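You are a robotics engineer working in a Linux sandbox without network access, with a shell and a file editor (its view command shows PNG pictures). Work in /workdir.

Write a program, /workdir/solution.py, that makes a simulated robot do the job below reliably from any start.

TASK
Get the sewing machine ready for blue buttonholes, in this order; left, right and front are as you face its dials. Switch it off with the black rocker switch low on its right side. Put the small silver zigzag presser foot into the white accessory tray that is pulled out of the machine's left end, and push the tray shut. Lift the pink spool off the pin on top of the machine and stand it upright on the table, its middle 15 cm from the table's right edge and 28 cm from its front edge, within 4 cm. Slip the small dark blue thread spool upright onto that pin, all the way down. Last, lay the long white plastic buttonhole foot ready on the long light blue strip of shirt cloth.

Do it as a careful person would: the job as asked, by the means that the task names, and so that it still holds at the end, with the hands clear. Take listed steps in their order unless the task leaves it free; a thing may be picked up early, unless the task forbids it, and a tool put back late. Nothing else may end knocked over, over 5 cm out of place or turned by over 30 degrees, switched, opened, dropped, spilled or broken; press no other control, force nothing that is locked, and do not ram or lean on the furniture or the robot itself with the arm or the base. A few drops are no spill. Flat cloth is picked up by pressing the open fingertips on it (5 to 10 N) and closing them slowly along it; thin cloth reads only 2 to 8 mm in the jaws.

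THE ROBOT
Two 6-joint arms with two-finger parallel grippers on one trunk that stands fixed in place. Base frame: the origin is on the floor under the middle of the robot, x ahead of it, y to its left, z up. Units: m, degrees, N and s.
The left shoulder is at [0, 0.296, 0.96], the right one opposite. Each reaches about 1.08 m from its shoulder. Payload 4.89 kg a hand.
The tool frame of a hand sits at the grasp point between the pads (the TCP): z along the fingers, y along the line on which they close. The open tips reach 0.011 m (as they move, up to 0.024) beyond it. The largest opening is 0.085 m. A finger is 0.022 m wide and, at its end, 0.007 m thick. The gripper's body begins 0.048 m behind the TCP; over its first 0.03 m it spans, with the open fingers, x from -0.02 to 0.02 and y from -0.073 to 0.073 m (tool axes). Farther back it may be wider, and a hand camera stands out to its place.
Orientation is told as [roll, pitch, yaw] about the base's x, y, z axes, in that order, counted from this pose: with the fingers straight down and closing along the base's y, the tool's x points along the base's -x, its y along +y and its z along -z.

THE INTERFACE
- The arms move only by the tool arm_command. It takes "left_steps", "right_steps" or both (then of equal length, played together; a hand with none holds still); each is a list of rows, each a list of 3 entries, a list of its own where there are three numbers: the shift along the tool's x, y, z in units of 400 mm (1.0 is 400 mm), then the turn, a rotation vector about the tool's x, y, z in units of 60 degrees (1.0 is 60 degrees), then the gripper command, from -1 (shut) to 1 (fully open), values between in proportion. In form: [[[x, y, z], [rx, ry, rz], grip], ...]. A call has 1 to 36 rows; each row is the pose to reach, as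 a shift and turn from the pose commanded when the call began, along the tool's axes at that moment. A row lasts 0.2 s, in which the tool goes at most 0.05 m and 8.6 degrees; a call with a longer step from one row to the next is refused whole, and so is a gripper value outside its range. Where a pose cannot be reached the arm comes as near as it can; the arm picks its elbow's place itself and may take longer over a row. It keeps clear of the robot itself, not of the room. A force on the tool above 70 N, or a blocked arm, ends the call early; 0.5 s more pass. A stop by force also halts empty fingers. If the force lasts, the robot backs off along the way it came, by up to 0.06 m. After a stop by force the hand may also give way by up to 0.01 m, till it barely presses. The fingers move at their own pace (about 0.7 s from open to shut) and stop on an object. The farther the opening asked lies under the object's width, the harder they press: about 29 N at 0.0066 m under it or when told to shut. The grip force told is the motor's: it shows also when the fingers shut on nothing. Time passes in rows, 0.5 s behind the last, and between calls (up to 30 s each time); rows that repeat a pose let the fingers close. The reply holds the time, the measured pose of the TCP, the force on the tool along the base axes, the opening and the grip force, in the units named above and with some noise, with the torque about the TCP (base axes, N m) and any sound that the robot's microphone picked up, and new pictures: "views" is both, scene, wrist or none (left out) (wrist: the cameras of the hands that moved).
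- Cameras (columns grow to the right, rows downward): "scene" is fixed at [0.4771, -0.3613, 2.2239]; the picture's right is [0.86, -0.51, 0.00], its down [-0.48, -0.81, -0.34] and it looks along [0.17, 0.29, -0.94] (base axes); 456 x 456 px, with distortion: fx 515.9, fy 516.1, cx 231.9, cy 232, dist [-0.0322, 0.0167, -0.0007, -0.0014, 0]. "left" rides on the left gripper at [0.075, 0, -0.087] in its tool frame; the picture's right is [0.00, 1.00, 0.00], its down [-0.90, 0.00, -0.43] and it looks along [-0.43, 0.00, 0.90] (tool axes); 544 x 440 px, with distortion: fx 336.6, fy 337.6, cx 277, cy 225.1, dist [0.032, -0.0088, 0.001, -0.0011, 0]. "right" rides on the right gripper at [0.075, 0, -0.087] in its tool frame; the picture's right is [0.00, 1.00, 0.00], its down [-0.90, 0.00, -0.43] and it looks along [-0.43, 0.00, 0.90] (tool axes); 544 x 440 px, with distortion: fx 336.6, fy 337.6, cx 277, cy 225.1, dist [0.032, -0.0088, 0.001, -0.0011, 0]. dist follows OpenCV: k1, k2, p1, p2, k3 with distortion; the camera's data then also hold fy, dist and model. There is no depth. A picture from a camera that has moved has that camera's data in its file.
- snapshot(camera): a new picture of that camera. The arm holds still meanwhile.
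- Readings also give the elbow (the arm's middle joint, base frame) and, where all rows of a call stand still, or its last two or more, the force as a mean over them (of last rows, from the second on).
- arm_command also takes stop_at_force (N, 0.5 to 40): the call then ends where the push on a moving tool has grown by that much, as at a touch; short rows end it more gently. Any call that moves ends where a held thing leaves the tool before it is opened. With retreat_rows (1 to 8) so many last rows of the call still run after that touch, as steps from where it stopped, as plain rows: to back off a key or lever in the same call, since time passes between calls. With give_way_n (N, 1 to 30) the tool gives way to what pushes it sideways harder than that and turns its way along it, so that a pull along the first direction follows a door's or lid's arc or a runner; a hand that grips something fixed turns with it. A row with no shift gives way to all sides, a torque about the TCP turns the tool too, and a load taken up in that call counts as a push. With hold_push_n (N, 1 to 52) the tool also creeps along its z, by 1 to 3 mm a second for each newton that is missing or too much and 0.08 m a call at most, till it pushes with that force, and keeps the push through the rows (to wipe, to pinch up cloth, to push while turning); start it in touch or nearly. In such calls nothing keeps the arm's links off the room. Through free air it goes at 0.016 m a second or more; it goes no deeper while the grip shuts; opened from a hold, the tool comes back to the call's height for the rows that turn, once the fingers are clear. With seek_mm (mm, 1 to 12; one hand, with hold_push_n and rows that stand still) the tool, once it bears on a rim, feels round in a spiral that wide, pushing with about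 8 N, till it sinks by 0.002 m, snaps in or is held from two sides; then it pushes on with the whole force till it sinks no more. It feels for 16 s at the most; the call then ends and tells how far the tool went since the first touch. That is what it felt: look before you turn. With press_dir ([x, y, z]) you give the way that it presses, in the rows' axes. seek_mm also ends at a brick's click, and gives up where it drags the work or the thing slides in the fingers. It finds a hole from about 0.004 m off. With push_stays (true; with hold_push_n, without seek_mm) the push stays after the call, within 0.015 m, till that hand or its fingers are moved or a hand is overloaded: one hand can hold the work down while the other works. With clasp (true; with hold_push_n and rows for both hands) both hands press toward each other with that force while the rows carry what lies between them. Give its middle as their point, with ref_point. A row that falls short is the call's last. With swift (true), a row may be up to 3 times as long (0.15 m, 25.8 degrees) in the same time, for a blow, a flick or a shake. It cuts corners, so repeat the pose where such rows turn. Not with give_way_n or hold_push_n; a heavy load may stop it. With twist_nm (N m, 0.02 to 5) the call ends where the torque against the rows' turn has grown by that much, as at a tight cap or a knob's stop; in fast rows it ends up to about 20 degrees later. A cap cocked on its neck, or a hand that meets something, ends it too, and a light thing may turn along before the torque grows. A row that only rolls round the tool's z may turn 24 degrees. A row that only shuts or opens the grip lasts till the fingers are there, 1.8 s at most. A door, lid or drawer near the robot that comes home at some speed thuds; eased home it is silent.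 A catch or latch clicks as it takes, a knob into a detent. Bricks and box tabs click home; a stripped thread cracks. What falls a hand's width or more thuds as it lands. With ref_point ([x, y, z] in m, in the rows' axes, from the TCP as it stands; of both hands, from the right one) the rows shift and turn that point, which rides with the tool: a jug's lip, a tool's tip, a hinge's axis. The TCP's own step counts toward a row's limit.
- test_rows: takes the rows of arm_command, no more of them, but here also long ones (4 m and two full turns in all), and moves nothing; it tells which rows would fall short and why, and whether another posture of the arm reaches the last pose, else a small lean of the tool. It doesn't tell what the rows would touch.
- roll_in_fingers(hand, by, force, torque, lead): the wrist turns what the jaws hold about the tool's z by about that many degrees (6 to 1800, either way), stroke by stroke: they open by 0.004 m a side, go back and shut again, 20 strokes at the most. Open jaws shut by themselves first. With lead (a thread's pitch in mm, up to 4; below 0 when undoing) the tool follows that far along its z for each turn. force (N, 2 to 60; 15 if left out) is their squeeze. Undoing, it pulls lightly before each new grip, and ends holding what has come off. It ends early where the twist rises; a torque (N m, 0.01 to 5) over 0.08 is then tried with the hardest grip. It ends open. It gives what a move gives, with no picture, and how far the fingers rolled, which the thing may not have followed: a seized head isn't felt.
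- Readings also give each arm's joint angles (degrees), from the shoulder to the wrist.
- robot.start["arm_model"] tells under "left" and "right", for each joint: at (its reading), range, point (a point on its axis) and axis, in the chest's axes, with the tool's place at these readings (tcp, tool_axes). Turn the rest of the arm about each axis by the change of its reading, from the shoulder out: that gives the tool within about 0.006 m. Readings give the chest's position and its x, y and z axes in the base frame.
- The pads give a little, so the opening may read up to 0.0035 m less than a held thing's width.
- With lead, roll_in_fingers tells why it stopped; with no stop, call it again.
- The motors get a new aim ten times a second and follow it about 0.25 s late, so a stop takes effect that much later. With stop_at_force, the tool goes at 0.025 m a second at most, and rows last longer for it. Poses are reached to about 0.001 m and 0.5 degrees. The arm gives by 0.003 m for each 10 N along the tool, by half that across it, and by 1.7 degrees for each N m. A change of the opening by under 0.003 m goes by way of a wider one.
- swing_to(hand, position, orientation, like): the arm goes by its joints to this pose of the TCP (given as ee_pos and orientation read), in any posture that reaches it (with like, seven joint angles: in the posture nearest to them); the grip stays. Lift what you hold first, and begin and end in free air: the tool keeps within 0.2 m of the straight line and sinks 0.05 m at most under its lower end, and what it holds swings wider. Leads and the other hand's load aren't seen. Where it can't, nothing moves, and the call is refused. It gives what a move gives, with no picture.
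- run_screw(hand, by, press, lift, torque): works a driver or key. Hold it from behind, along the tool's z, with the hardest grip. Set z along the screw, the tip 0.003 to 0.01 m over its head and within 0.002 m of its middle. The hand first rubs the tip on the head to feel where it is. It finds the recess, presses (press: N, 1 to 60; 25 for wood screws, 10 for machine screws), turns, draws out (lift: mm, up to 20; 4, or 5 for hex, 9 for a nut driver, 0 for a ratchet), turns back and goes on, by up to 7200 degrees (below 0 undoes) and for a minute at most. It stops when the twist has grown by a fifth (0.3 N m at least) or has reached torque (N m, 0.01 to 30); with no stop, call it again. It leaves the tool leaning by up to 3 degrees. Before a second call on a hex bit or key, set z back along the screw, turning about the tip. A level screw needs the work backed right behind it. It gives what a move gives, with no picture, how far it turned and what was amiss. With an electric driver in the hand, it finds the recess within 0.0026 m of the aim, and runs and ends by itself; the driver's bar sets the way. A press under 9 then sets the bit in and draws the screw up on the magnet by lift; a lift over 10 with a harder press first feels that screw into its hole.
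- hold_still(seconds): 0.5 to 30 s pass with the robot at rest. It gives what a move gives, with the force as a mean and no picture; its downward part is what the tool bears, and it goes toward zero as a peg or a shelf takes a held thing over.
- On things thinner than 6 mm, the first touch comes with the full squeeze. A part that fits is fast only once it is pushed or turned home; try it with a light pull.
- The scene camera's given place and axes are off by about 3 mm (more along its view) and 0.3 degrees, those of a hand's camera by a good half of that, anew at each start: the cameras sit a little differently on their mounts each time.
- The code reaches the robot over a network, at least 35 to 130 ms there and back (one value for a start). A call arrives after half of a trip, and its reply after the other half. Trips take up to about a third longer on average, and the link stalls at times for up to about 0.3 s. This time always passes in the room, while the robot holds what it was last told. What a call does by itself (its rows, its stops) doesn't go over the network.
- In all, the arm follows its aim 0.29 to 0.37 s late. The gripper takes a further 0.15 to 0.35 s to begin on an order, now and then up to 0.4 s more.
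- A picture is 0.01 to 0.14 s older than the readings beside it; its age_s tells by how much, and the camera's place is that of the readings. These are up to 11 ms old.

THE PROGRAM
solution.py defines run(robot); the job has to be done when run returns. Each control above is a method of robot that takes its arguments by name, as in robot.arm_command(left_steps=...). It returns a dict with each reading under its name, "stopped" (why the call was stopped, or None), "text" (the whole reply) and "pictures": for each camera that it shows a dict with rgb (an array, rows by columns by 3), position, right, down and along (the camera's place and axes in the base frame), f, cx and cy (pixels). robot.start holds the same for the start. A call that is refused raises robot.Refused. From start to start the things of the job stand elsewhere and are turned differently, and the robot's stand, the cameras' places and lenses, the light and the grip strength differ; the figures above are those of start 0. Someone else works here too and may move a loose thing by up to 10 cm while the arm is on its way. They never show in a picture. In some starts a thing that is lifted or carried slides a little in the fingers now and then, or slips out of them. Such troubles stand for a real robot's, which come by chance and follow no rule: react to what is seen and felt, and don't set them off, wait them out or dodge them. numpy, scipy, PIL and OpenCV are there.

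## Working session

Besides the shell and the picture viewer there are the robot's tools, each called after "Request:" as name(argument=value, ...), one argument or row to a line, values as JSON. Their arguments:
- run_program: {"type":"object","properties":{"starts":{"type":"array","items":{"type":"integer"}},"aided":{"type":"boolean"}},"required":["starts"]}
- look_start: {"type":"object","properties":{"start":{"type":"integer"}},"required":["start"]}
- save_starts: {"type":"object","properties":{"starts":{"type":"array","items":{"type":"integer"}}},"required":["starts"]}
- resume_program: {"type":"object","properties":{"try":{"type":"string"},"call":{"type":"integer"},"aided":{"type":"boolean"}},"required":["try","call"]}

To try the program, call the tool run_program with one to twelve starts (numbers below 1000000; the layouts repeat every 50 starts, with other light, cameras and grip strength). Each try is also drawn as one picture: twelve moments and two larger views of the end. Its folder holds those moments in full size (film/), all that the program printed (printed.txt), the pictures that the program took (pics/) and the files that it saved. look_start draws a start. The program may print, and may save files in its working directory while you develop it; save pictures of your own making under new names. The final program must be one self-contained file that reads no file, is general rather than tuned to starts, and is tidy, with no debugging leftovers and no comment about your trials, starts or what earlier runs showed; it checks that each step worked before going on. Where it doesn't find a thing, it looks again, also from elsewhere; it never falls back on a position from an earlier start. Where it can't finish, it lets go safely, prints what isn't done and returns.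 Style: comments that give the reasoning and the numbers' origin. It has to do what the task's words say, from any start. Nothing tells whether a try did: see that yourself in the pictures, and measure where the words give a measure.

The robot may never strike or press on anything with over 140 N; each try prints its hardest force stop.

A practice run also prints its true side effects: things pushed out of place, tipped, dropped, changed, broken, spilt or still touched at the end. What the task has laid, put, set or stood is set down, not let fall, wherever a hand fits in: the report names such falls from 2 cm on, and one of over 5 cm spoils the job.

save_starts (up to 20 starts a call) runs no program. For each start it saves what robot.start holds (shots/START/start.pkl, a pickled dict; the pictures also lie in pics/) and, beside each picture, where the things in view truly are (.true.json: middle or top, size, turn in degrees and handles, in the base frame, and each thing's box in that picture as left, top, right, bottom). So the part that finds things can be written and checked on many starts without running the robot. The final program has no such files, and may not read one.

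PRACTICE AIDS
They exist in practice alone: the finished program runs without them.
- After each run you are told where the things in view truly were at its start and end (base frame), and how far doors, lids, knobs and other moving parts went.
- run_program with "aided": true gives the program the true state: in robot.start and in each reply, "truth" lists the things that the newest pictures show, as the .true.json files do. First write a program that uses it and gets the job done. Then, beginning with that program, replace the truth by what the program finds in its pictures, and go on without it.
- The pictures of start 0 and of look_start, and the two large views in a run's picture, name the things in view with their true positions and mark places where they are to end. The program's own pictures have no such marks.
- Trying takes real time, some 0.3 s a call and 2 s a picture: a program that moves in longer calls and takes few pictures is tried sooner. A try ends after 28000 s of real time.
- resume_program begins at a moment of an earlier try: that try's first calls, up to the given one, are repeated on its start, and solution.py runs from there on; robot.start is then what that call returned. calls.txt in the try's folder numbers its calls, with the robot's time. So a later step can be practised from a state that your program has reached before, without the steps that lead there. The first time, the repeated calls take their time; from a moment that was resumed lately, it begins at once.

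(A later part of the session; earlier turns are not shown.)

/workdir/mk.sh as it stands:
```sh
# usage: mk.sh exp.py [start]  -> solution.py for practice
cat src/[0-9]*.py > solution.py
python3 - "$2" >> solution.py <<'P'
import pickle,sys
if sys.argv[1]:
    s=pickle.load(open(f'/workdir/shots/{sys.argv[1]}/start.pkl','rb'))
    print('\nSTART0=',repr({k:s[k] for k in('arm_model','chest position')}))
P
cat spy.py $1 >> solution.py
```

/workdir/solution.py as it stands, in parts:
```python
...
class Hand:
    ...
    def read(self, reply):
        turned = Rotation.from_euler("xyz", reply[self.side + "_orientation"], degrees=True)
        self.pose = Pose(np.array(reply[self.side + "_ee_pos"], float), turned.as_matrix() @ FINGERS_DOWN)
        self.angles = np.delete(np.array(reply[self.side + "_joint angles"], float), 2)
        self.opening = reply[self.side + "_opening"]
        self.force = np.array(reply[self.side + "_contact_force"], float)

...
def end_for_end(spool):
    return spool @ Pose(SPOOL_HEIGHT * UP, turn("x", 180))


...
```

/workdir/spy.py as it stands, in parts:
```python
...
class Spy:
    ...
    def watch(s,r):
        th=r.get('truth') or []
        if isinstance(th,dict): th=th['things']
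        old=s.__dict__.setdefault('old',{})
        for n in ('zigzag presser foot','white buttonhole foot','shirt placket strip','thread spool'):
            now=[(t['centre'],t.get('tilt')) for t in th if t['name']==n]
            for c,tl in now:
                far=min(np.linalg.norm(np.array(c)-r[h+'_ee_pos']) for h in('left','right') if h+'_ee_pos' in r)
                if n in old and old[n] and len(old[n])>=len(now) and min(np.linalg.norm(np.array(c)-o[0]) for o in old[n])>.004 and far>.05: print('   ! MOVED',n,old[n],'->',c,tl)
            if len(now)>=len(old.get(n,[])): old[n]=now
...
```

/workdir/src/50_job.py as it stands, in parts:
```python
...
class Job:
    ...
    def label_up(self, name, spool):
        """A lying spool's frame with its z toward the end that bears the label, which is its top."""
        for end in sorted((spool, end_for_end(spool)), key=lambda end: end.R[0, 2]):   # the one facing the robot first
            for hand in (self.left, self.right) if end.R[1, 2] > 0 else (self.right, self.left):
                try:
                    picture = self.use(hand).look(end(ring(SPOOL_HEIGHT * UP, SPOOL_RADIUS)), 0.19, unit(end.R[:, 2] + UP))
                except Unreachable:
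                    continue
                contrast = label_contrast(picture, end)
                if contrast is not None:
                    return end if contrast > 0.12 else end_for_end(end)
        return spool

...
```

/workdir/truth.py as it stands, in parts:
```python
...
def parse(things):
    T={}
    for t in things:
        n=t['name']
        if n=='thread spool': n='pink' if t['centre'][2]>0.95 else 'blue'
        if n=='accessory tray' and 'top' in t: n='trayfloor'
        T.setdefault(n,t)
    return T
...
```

```bash
cd /workdir; ls runs | tail -3; sed 's/  */ /g' runs/024_start7/spy.txt | grep -n "TOPPLED\|LYING\|label_con\|Trouble\|MOVED\|tilts\|fit_held" | cut -c1-220
```

```text
022_start4
023_start4
024_start7
45: = fit_held_spool P[0.6106, 0.0526, 0.8299] yaw 5.0 lean [0.1, -0.2] 0.7s
50: ! MOVED thread spool [([0.87, -0.026, 1.081], 0), ([0.663, -0.01, 0.787], 0), ([1.053, 0.424, 0.799], 0), ([1.053, 0.466, 0.799], 0)] -> [0.61, 0.053, 0.787] 0
52: ! MOVED thread spool [([0.87, -0.026, 1.081], 0), ([0.663, -0.01, 0.787], 0), ([1.053, 0.424, 0.799], 0), ([1.053, 0.466, 0.799], 0)] -> [0.61, 0.053, 0.787] 0
56: ! MOVED thread spool [([0.87, -0.026, 1.081], 0), ([0.663, -0.01, 0.787], 0), ([1.053, 0.424, 0.799], 0), ([1.053, 0.466, 0.799], 0)] -> [0.61, 0.053, 0.787] 0
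60: ! MOVED thread spool [([0.87, -0.026, 1.081], 0), ([0.663, -0.01, 0.787], 0), ([1.053, 0.424, 0.799], 0), ([1.053, 0.466, 0.799], 0)] -> [0.61, 0.053, 0.787] 0
64: ! MOVED thread spool [([0.87, -0.026, 1.081], 0), ([0.663, -0.01, 0.787], 0), ([1.053, 0.424, 0.799], 0), ([1.053, 0.466, 0.799], 0)] -> [0.61, 0.053, 0.787] 0
66: ! MOVED thread spool [([0.87, -0.026, 1.081], 0), ([0.663, -0.01, 0.787], 0), ([1.053, 0.424, 0.799], 0), ([1.053, 0.466, 0.799], 0)] -> [0.61, 0.053, 0.787] 0
68: ! MOVED thread spool [([0.87, -0.026, 1.081], 0), ([0.663, -0.01, 0.787], 0), ([1.053, 0.424, 0.799], 0), ([1.053, 0.466, 0.799], 0)] -> [0.61, 0.053, 0.787] 0
71: ! MOVED thread spool [([0.87, -0.026, 1.081], 0), ([0.663, -0.01, 0.787], 0), ([1.053, 0.424, 0.799], 0), ([1.053, 0.466, 0.799], 0)] -> [0.61, 0.053, 0.787] 0
73: ! MOVED thread spool [([0.87, -0.026, 1.081], 0), ([0.663, -0.01, 0.787], 0), ([1.053, 0.424, 0.799], 0), ([1.053, 0.466, 0.799], 0)] -> [0.61, 0.053, 0.787] 0
75: ! MOVED thread spool [([0.87, -0.026, 1.081], 0), ([0.663, -0.01, 0.787], 0), ([1.053, 0.424, 0.799], 0), ([1.053, 0.466, 0.799], 0)] -> [0.61, 0.053, 0.787] 0
77:tilts [0, 0]
79: ! MOVED thread spool [([0.87, -0.026, 1.081], 0), ([0.663, -0.01, 0.787], 0), ([1.053, 0.424, 0.799], 0), ([1.053, 0.466, 0.799], 0)] -> [0.61, 0.053, 0.787] 0
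81: ! MOVED thread spool [([0.87, -0.026, 1.081], 0), ([0.663, -0.01, 0.787], 0), ([1.053, 0.424, 0.799], 0), ([1.053, 0.466, 0.799], 0)] -> [0.61, 0.053, 0.787] 0
83: ! MOVED thread spool [([0.87, -0.026, 1.081], 0), ([0.663, -0.01, 0.787], 0), ([1.053, 0.424, 0.799], 0), ([1.053, 0.466, 0.799], 0)] -> [0.61, 0.053, 0.787] 0
85: ! MOVED thread spool [([0.87, -0.026, 1.081], 0), ([0.663, -0.01, 0.787], 0), ([1.053, 0.424, 0.799], 0), ([1.053, 0.466, 0.799], 0)] -> [0.61, 0.053, 0.787] 0
87: ! MOVED thread spool [([0.87, -0.026, 1.081], 0), ([0.663, -0.01, 0.787], 0), ([1.053, 0.424, 0.799], 0), ([1.053, 0.466, 0.799], 0)] -> [0.61, 0.053, 0.787] 0
88: ! MOVED thread spool [([0.87, -0.026, 1.081], 0), ([0.663, -0.01, 0.787], 0), ([1.053, 0.424, 0.799], 0), ([1.053, 0.466, 0.799], 0)] -> [0.631, 0.215, 0.775] 90
89: TOPPLED blue spool 0.009 [0.609 0.246 0.76 ] -133
91: ! MOVED thread spool [([0.87, -0.026, 1.081], 0), ([0.663, -0.01, 0.787], 0), ([1.053, 0.424, 0.799], 0), ([1.053, 0.466, 0.799], 0)] -> [0.61, 0.053, 0.787] 0
92: ! MOVED thread spool [([0.87, -0.026, 1.081], 0), ([0.663, -0.01, 0.787], 0), ([1.053, 0.424, 0.799], 0), ([1.053, 0.466, 0.799], 0)] -> [0.631, 0.215, 0.775] 90
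94: ! MOVED thread spool [([0.87, -0.026, 1.081], 0), ([0.663, -0.01, 0.787], 0), ([1.053, 0.424, 0.799], 0), ([1.053, 0.466, 0.799], 0)] -> [0.61, 0.053, 0.787] 0
95: ! MOVED thread spool [([0.87, -0.026, 1.081], 0), ([0.663, -0.01, 0.787], 0), ([1.053, 0.424, 0.799], 0), ([1.053, 0.466, 0.799], 0)] -> [0.631, 0.215, 0.775] 90
97: = note blue [0.618 0.193] err [0.9 0.8] LYING 59 (tilt 90) | butt [0.632 0.146] err [-1.5 -0.4] 0 | clot -? | pink -? | zigz -? 2.4s
99: ! MOVED thread spool [([0.87, -0.026, 1.081], 0), ([0.663, -0.01, 0.787], 0), ([1.053, 0.424, 0.799], 0), ([1.053, 0.466, 0.799], 0)] -> [0.61, 0.053, 0.787] 0
100: ! MOVED thread spool [([0.87, -0.026, 1.081], 0), ([0.663, -0.01, 0.787], 0), ([1.053, 0.424, 0.799], 0), ([1.053, 0.466, 0.799], 0)] -> [0.631, 0.215, 0.775] 90
102: = label_contrast 0.1408393 0.0s
104: ! MOVED thread spool [([0.87, -0.026, 1.081], 0), ([0.663, -0.01, 0.787], 0), ([1.053, 0.424, 0.799], 0), ([1.053, 0.466, 0.799], 0)] -> [0.61, 0.053, 0.787] 0
105: ! MOVED thread spool [([0.87, -0.026, 1.081], 0), ([0.663, -0.01, 0.787], 0), ([1.053, 0.424, 0.799], 0), ([1.053, 0.466, 0.799], 0)] -> [0.631, 0.215, 0.775] 90
108: ! MOVED thread spool [([0.87, -0.026, 1.081], 0), ([0.663, -0.01, 0.787], 0), ([1.053, 0.424, 0.799], 0), ([1.053, 0.466, 0.799], 0)] -> [0.61, 0.053, 0.787] 0
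109: ! MOVED thread spool [([0.87, -0.026, 1.081], 0), ([0.663, -0.01, 0.787], 0), ([1.053, 0.424, 0.799], 0), ([1.053, 0.466, 0.799], 0)] -> [0.631, 0.215, 0.775] 90
111: ! MOVED thread spool [([0.87, -0.026, 1.081], 0), ([0.663, -0.01, 0.787], 0), ([1.053, 0.424, 0.799], 0), ([1.053, 0.466, 0.799], 0)] -> [0.61, 0.053, 0.787] 0
112: ! MOVED thread spool [([0.87, -0.026, 1.081], 0), ([0.663, -0.01, 0.787], 0), ([1.053, 0.424, 0.799], 0), ([1.053, 0.466, 0.799], 0)] -> [0.631, 0.215, 0.775] 90
114: ! MOVED thread spool [([0.87, -0.026, 1.081], 0), ([0.663, -0.01, 0.787], 0), ([1.053, 0.424, 0.799], 0), ([1.053, 0.466, 0.799], 0)] -> [0.61, 0.053, 0.787] 0
116: ! MOVED thread spool [([0.87, -0.026, 1.081], 0), ([0.663, -0.01, 0.787], 0), ([1.053, 0.424, 0.799], 0), ([1.053, 0.466, 0.799], 0)] -> [0.61, 0.053, 0.787] 0
118: ! MOVED thread spool [([0.87, -0.026, 1.081], 0), ([0.663, -0.01, 0.787], 0), ([1.053, 0.424, 0.799], 0), ([1.053, 0.466, 0.799], 0)] -> [0.61, 0.053, 0.787] 0
120: ! MOVED thread spool [([0.87, -0.026, 1.081], 0), ([0.663, -0.01, 0.787], 0), ([1.053, 0.424, 0.799], 0), ([1.053, 0.466, 0.799], 0)] -> [0.61, 0.053, 0.787] 0
122: ! MOVED thread spool [([0.87, -0.026, 1.081], 0), ([0.663, -0.01, 0.787], 0), ([1.053, 0.424, 0.799], 0), ([1.053, 0.466, 0.799], 0)] -> [0.61, 0.053, 0.787] 0
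124: = fit_held_spool P[0.521, 0.2679, 0.8289] yaw 110.2 lean [0.3, -0.5] 0.6s
126: ! MOVED thread spool [([0.87, -0.026, 1.081], 0), ([0.663, -0.01, 0.787], 0), ([1.053, 0.424, 0.799], 0), ([1.053, 0.466, 0.799], 0)] -> [0.61, 0.053, 0.787] 0
128: ! MOVED thread spool [([0.87, -0.026, 1.081], 0), ([0.663, -0.01, 0.787], 0), ([1.053, 0.424, 0.799], 0), ([1.053, 0.466, 0.799], 0)] -> [0.61, 0.053, 0.787] 0
130: ! MOVED thread spool [([0.87, -0.026, 1.081], 0), ([0.663, -0.01, 0.787], 0), ([1.053, 0.424, 0.799], 0), ([1.053, 0.466, 0.799], 0)] -> [0.61, 0.053, 0.787] 0
132: ! MOVED thread spool [([0.87, -0.026, 1.081], 0), ([0.663, -0.01, 0.787], 0), ([1.053, 0.424, 0.799], 0), ([1.053, 0.466, 0.799], 0)] -> [0.61, 0.053, 0.787] 0
133: ! MOVED thread spool [([0.87, -0.026, 1.081], 0), ([0.663, -0.01, 0.787], 0), ([1.053, 0.424, 0.799], 0), ([1.053, 0.466, 0.799], 0)] -> [0.523, 0.261, 0.787] 0
135: ! MOVED thread spool [([0.87, -0.026, 1.081], 0), ([0.663, -0.01, 0.787], 0), ([1.053, 0.424, 0.799], 0), ([1.053, 0.466, 0.799], 0)] -> [0.61, 0.053, 0.787] 0
136: ! MOVED thread spool [([0.87, -0.026, 1.081], 0), ([0.663, -0.01, 0.787], 0), ([1.053, 0.424, 0.799], 0), ([1.053, 0.466, 0.799], 0)] -> [0.523, 0.261, 0.787] 0
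140: ! MOVED thread spool [([0.87, -0.026, 1.081], 0), ([0.663, -0.01, 0.787], 0), ([1.053, 0.424, 0.799], 0), ([1.053, 0.466, 0.799], 0)] -> [0.61, 0.053, 0.787] 0
141: ! MOVED thread spool [([0.87, -0.026, 1.081], 0), ([0.663, -0.01, 0.787], 0), ([1.053, 0.424, 0.799], 0), ([1.053, 0.466, 0.799], 0)] -> [0.523, 0.261, 0.787] 0
145: ! MOVED thread spool [([0.87, -0.026, 1.081], 0), ([0.663, -0.01, 0.787], 0), ([1.053, 0.424, 0.799], 0), ([1.053, 0.466, 0.799], 0)] -> [0.61, 0.053, 0.787] 0
146: ! MOVED thread spool [([0.87, -0.026, 1.081], 0), ([0.663, -0.01, 0.787], 0), ([1.053, 0.424, 0.799], 0), ([1.053, 0.466, 0.799], 0)] -> [0.523, 0.261, 0.787] 0
148: ! MOVED thread spool [([0.87, -0.026, 1.081], 0), ([0.663, -0.01, 0.787], 0), ([1.053, 0.424, 0.799], 0), ([1.053, 0.466, 0.799], 0)] -> [0.61, 0.053, 0.787] 0
149: ! MOVED thread spool [([0.87, -0.026, 1.081], 0), ([0.663, -0.01, 0.787], 0), ([1.053, 0.424, 0.799], 0), ([1.053, 0.466, 0.799], 0)] -> [0.523, 0.261, 0.787] 0
151: ! MOVED thread spool [([0.87, -0.026, 1.081], 0), ([0.663, -0.01, 0.787], 0), ([1.053, 0.424, 0.799], 0), ([1.053, 0.466, 0.799], 0)] -> [0.61, 0.053, 0.787] 0
154: ! MOVED thread spool [([0.87, -0.026, 1.081], 0), ([0.663, -0.01, 0.787], 0), ([1.053, 0.424, 0.799], 0), ([1.053, 0.466, 0.799], 0)] -> [0.61, 0.053, 0.787] 0
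156: ! MOVED thread spool [([0.87, -0.026, 1.081], 0), ([0.663, -0.01, 0.787], 0), ([1.053, 0.424, 0.799], 0), ([1.053, 0.466, 0.799], 0)] -> [0.61, 0.053, 0.787] 0
158: ! MOVED thread spool [([0.87, -0.026, 1.081], 0), ([0.663, -0.01, 0.787], 0), ([1.053, 0.424, 0.799], 0), ([1.053, 0.466, 0.799], 0)] -> [0.61, 0.053, 0.787] 0
160:tilts [0, 0]
163: ! MOVED thread spool [([0.87, -0.026, 1.081], 0), ([0.663, -0.01, 0.787], 0), ([1.053, 0.424, 0.799], 0), ([1.053, 0.466, 0.799], 0)] -> [0.61, 0.053, 0.787] 0
165: = fit_held_spool P[0.5239, 0.2625, 0.8293] yaw 0.1 lean [-0.4, -0.2] 0.5s
167: ! MOVED thread spool [([0.87, -0.026, 1.081], 0), ([0.663, -0.01, 0.787], 0), ([1.053, 0.424, 0.799], 0), ([1.053, 0.466, 0.799], 0)] -> [0.61, 0.053, 0.787] 0
169: ! MOVED thread spool [([0.87, -0.026, 1.081], 0), ([0.663, -0.01, 0.787], 0), ([1.053, 0.424, 0.799], 0), ([1.053, 0.466, 0.799], 0)] -> [0.61, 0.053, 0.787] 0
171: ! MOVED thread spool [([0.87, -0.026, 1.081], 0), ([0.663, -0.01, 0.787], 0), ([1.053, 0.424, 0.799], 0), ([1.053, 0.466, 0.799], 0)] -> [0.61, 0.053, 0.787] 0
173: ! MOVED thread spool [([0.87, -0.026, 1.081], 0), ([0.663, -0.01, 0.787], 0), ([1.053, 0.424, 0.799], 0), ([1.053, 0.466, 0.799], 0)] -> [0.61, 0.053, 0.787] 0
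174: ! MOVED thread spool [([0.87, -0.026, 1.081], 0), ([0.663, -0.01, 0.787], 0), ([1.053, 0.424, 0.799], 0), ([1.053, 0.466, 0.799], 0)] -> [0.524, 0.261, 0.787] 0
176: ! MOVED thread spool [([0.87, -0.026, 1.081], 0), ([0.663, -0.01, 0.787], 0), ([1.053, 0.424, 0.799], 0), ([1.053, 0.466, 0.799], 0)] -> [0.61, 0.053, 0.787] 0
177: ! MOVED thread spool [([0.87, -0.026, 1.081], 0), ([0.663, -0.01, 0.787], 0), ([1.053, 0.424, 0.799], 0), ([1.053, 0.466, 0.799], 0)] -> [0.524, 0.261, 0.787] 0
181: ! MOVED thread spool [([0.87, -0.026, 1.081], 0), ([0.663, -0.01, 0.787], 0), ([1.053, 0.424, 0.799], 0), ([1.053, 0.466, 0.799], 0)] -> [0.61, 0.053, 0.787] 0
182: ! MOVED thread spool [([0.87, -0.026, 1.081], 0), ([0.663, -0.01, 0.787], 0), ([1.053, 0.424, 0.799], 0), ([1.053, 0.466, 0.799], 0)] -> [0.524, 0.261, 0.787] 0
186: ! MOVED thread spool [([0.87, -0.026, 1.081], 0), ([0.663, -0.01, 0.787], 0), ([1.053, 0.424, 0.799], 0), ([1.053, 0.466, 0.799], 0)] -> [0.61, 0.053, 0.787] 0
187: ! MOVED thread spool [([0.87, -0.026, 1.081], 0), ([0.663, -0.01, 0.787], 0), ([1.053, 0.424, 0.799], 0), ([1.053, 0.466, 0.799], 0)] -> [0.524, 0.261, 0.787] 0
191: ! MOVED thread spool [([0.87, -0.026, 1.081], 0), ([0.663, -0.01, 0.787], 0), ([1.053, 0.424, 0.799], 0), ([1.053, 0.466, 0.799], 0)] -> [0.61, 0.053, 0.787] 0
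192: ! MOVED thread spool [([0.87, -0.026, 1.081], 0), ([0.663, -0.01, 0.787], 0), ([1.053, 0.424, 0.799], 0), ([1.053, 0.466, 0.799], 0)] -> [0.524, 0.261, 0.787] 0
194: ! MOVED thread spool [([0.87, -0.026, 1.081], 0), ([0.663, -0.01, 0.787], 0), ([1.053, 0.424, 0.799], 0), ([1.053, 0.466, 0.799], 0)] -> [0.61, 0.053, 0.787] 0
195: ! MOVED thread spool [([0.87, -0.026, 1.081], 0), ([0.663, -0.01, 0.787], 0), ([1.053, 0.424, 0.799], 0), ([1.053, 0.466, 0.799], 0)] -> [0.524, 0.261, 0.787] 0
197: ! MOVED thread spool [([0.87, -0.026, 1.081], 0), ([0.663, -0.01, 0.787], 0), ([1.053, 0.424, 0.799], 0), ([1.053, 0.466, 0.799], 0)] -> [0.61, 0.053, 0.787] 0
200: ! MOVED thread spool [([0.87, -0.026, 1.081], 0), ([0.663, -0.01, 0.787], 0), ([1.053, 0.424, 0.799], 0), ([1.053, 0.466, 0.799], 0)] -> [0.61, 0.053, 0.787] 0
202: ! MOVED thread spool [([0.87, -0.026, 1.081], 0), ([0.663, -0.01, 0.787], 0), ([1.053, 0.424, 0.799], 0), ([1.053, 0.466, 0.799], 0)] -> [0.61, 0.053, 0.787] 0
204: ! MOVED thread spool [([0.87, -0.026, 1.081], 0), ([0.663, -0.01, 0.787], 0), ([1.053, 0.424, 0.799], 0), ([1.053, 0.466, 0.799], 0)] -> [0.61, 0.053, 0.787] 0
206:tilts [0, 0]
209: ! MOVED thread spool [([0.87, -0.026, 1.081], 0), ([0.663, -0.01, 0.787], 0), ([1.053, 0.424, 0.799], 0), ([1.053, 0.466, 0.799], 0)] -> [0.61, 0.053, 0.787] 0
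211: = fit_held_spool P[0.5236, 0.2624, 0.8296] yaw 0.2 lean [0.1, -0.6] 0.7s
213: ! MOVED thread spool [([0.87, -0.026, 1.081], 0), ([0.663, -0.01, 0.787], 0), ([1.053, 0.424, 0.799], 0), ([1.053, 0.466, 0.799], 0)] -> [0.61, 0.053, 0.787] 0
215: ! MOVED thread spool [([0.87, -0.026, 1.081], 0), ([0.663, -0.01, 0.787], 0), ([1.053, 0.424, 0.799], 0), ([1.053, 0.466, 0.799], 0)] -> [0.61, 0.053, 0.787] 0
217: ! MOVED thread spool [([0.87, -0.026, 1.081], 0), ([0.663, -0.01, 0.787], 0), ([1.053, 0.424, 0.799], 0), ([1.053, 0.466, 0.799], 0)] -> [0.61, 0.053, 0.787] 0
219: ! MOVED thread spool [([0.87, -0.026, 1.081], 0), ([0.663, -0.01, 0.787], 0), ([1.053, 0.424, 0.799], 0), ([1.053, 0.466, 0.799], 0)] -> [0.61, 0.053, 0.787] 0
220: ! MOVED thread spool [([0.87, -0.026, 1.081], 0), ([0.663, -0.01, 0.787], 0), ([1.053, 0.424, 0.799], 0), ([1.053, 0.466, 0.799], 0)] -> [0.524, 0.262, 0.787] 0
222: ! MOVED thread spool [([0.87, -0.026, 1.081], 0), ([0.663, -0.01, 0.787], 0), ([1.053, 0.424, 0.799], 0), ([1.053, 0.466, 0.799], 0)] -> [0.61, 0.053, 0.787] 0
223: ! MOVED thread spool [([0.87, -0.026, 1.081], 0), ([0.663, -0.01, 0.787], 0), ([1.053, 0.424, 0.799], 0), ([1.053, 0.466, 0.799], 0)] -> [0.524, 0.262, 0.787] 0
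227: ! MOVED thread spool [([0.87, -0.026, 1.081], 0), ([0.663, -0.01, 0.787], 0), ([1.053, 0.424, 0.799], 0), ([1.053, 0.466, 0.799], 0)] -> [0.61, 0.053, 0.787] 0
228: ! MOVED thread spool [([0.87, -0.026, 1.081], 0), ([0.663, -0.01, 0.787], 0), ([1.053, 0.424, 0.799], 0), ([1.053, 0.466, 0.799], 0)] -> [0.524, 0.262, 0.787] 0
230: ! MOVED thread spool [([0.87, -0.026, 1.081], 0), ([0.663, -0.01, 0.787], 0), ([1.053, 0.424, 0.799], 0), ([1.053, 0.466, 0.799], 0)] -> [0.61, 0.053, 0.787] 0
231: ! MOVED thread spool [([0.87, -0.026, 1.081], 0), ([0.663, -0.01, 0.787], 0), ([1.053, 0.424, 0.799], 0), ([1.053, 0.466, 0.799], 0)] -> [0.524, 0.262, 0.787] 0
234: ! MOVED thread spool [([0.87, -0.026, 1.081], 0), ([0.663, -0.01, 0.787], 0), ([1.053, 0.424, 0.799], 0), ([1.053, 0.466, 0.799], 0)] -> [0.61, 0.053, 0.787] 0
235: ! MOVED thread spool [([0.87, -0.026, 1.081], 0), ([0.663, -0.01, 0.787], 0), ([1.053, 0.424, 0.799], 0), ([1.053, 0.466, 0.799], 0)] -> [0.524, 0.262, 0.787] 0
238: ! MOVED thread spool [([0.87, -0.026, 1.081], 0), ([0.663, -0.01, 0.787], 0), ([1.053, 0.424, 0.799], 0), ([1.053, 0.466, 0.799], 0)] -> [0.61, 0.053, 0.787] 0
239: ! MOVED thread spool [([0.87, -0.026, 1.081], 0), ([0.663, -0.01, 0.787], 0), ([1.053, 0.424, 0.799], 0), ([1.053, 0.466, 0.799], 0)] -> [0.524, 0.262, 0.787] 0
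243: ! MOVED thread spool [([0.87, -0.026, 1.081], 0), ([0.663, -0.01, 0.787], 0), ([1.053, 0.424, 0.799], 0), ([1.053, 0.466, 0.799], 0)] -> [0.61, 0.053, 0.787] 0
244: ! MOVED thread spool [([0.87, -0.026, 1.081], 0), ([0.663, -0.01, 0.787], 0), ([1.053, 0.424, 0.799], 0), ([1.053, 0.466, 0.799], 0)] -> [0.524, 0.262, 0.787] 0
248: ! MOVED thread spool [([0.87, -0.026, 1.081], 0), ([0.663, -0.01, 0.787], 0), ([1.053, 0.424, 0.799], 0), ([1.053, 0.466, 0.799], 0)] -> [0.61, 0.053, 0.787] 0
249: ! MOVED thread spool [([0.87, -0.026, 1.081], 0), ([0.663, -0.01, 0.787], 0), ([1.053, 0.424, 0.799], 0), ([1.053, 0.466, 0.799], 0)] -> [0.524, 0.262, 0.787] 0
251: ! MOVED thread spool [([0.87, -0.026, 1.081], 0), ([0.663, -0.01, 0.787], 0), ([1.053, 0.424, 0.799], 0), ([1.053, 0.466, 0.799], 0)] -> [0.61, 0.053, 0.787] 0
252: ! MOVED thread spool [([0.87, -0.026, 1.081], 0), ([0.663, -0.01, 0.787], 0), ([1.053, 0.424, 0.799], 0), ([1.053, 0.466, 0.799], 0)] -> [0.524, 0.262, 0.787] 0
254: ! MOVED thread spool [([0.87, -0.026, 1.081], 0), ([0.663, -0.01, 0.787], 0), ([1.053, 0.424, 0.799], 0), ([1.053, 0.466, 0.799], 0)] -> [0.61, 0.053, 0.787] 0
257: ! MOVED thread spool [([0.87, -0.026, 1.081], 0), ([0.663, -0.01, 0.787], 0), ([1.053, 0.424, 0.799], 0), ([1.053, 0.466, 0.799], 0)] -> [0.61, 0.053, 0.787] 0
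259: ! MOVED thread spool [([0.87, -0.026, 1.081], 0), ([0.663, -0.01, 0.787], 0), ([1.053, 0.424, 0.799], 0), ([1.053, 0.466, 0.799], 0)] -> [0.61, 0.053, 0.787] 0
261: ! MOVED thread spool [([0.87, -0.026, 1.081], 0), ([0.663, -0.01, 0.787], 0), ([1.053, 0.424, 0.799], 0), ([1.053, 0.466, 0.799], 0)] -> [0.61, 0.053, 0.787] 0
263: ! MOVED thread spool [([0.87, -0.026, 1.081], 0), ([0.663, -0.01, 0.787], 0), ([1.053, 0.424, 0.799], 0), ([1.053, 0.466, 0.799], 0)] -> [0.61, 0.053, 0.787] 0
265: = fit_held_spool P[0.8684, -0.0242, 1.1208] yaw -84.8 lean [0.4, 0.6] 0.7s
267: ! MOVED thread spool [([0.87, -0.026, 1.081], 0), ([0.663, -0.01, 0.787], 0), ([1.053, 0.424, 0.799], 0), ([1.053, 0.466, 0.799], 0)] -> [0.61, 0.053, 0.787] 0
269: ! MOVED thread spool [([0.87, -0.026, 1.081], 0), ([0.663, -0.01, 0.787], 0), ([1.053, 0.424, 0.799], 0), ([1.053, 0.466, 0.799], 0)] -> [0.61, 0.053, 0.787] 0
271: ! MOVED thread spool [([0.87, -0.026, 1.081], 0), ([0.663, -0.01, 0.787], 0), ([1.053, 0.424, 0.799], 0), ([1.053, 0.466, 0.799], 0)] -> [0.61, 0.053, 0.787] 0
273: ! MOVED thread spool [([0.87, -0.026, 1.081], 0), ([0.663, -0.01, 0.787], 0), ([1.053, 0.424, 0.799], 0), ([1.053, 0.466, 0.799], 0)] -> [0.61, 0.053, 0.787] 0
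275: ! MOVED thread spool [([0.87, -0.026, 1.081], 0), ([0.663, -0.01, 0.787], 0), ([1.053, 0.424, 0.799], 0), ([1.053, 0.466, 0.799], 0)] -> [0.61, 0.053, 0.787] 0
277: ! MOVED thread spool [([0.87, -0.026, 1.081], 0), ([0.663, -0.01, 0.787], 0), ([1.053, 0.424, 0.799], 0), ([1.053, 0.466, 0.799], 0)] -> [0.61, 0.053, 0.787] 0
279: ! MOVED thread spool [([0.87, -0.026, 1.081], 0), ([0.663, -0.01, 0.787], 0), ([1.053, 0.424, 0.799], 0), ([1.053, 0.466, 0.799], 0)] -> [0.61, 0.053, 0.787] 0
281: ! MOVED thread spool [([0.87, -0.026, 1.081], 0), ([0.663, -0.01, 0.787], 0), ([1.053, 0.424, 0.799], 0), ([1.053, 0.466, 0.799], 0)] -> [0.61, 0.053, 0.787] 0
284:tilts [0, 0]
286: ! MOVED thread spool [([0.87, -0.026, 1.081], 0), ([0.663, -0.01, 0.787], 0), ([1.053, 0.424, 0.799], 0), ([1.053, 0.466, 0.799], 0)] -> [0.61, 0.053, 0.787] 0
```

```bash
cd /workdir; python3 - <<'E'
s=open('spy.py').read()
s=s.replace("now=[(t['centre'],t.get('tilt')) for t in th if t['name']==n]","now=[(t['centre'],t.get('tilt')) for t in th if t['name']==n and abs(t['centre'][2]-.799)>.001]")
open('spy.py','w').write(s)
s=open('src/50_job.py').read()
s=s.replace("""                if contrast is not None:
                    return end if contrast > 0.12 else end_for_end(end)""","""                if contrast is not None:   # the print reads 0.14 to 0.28, the bare end 0.08 at most
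                    return end if contrast > 0.11 else end_for_end(end)""")
open('src/50_job.py','w').write(s)
E
bash mk.sh e0.py; python3 -c "import ast;ast.parse(open('solution.py').read())"
```

```text
(no output)
```

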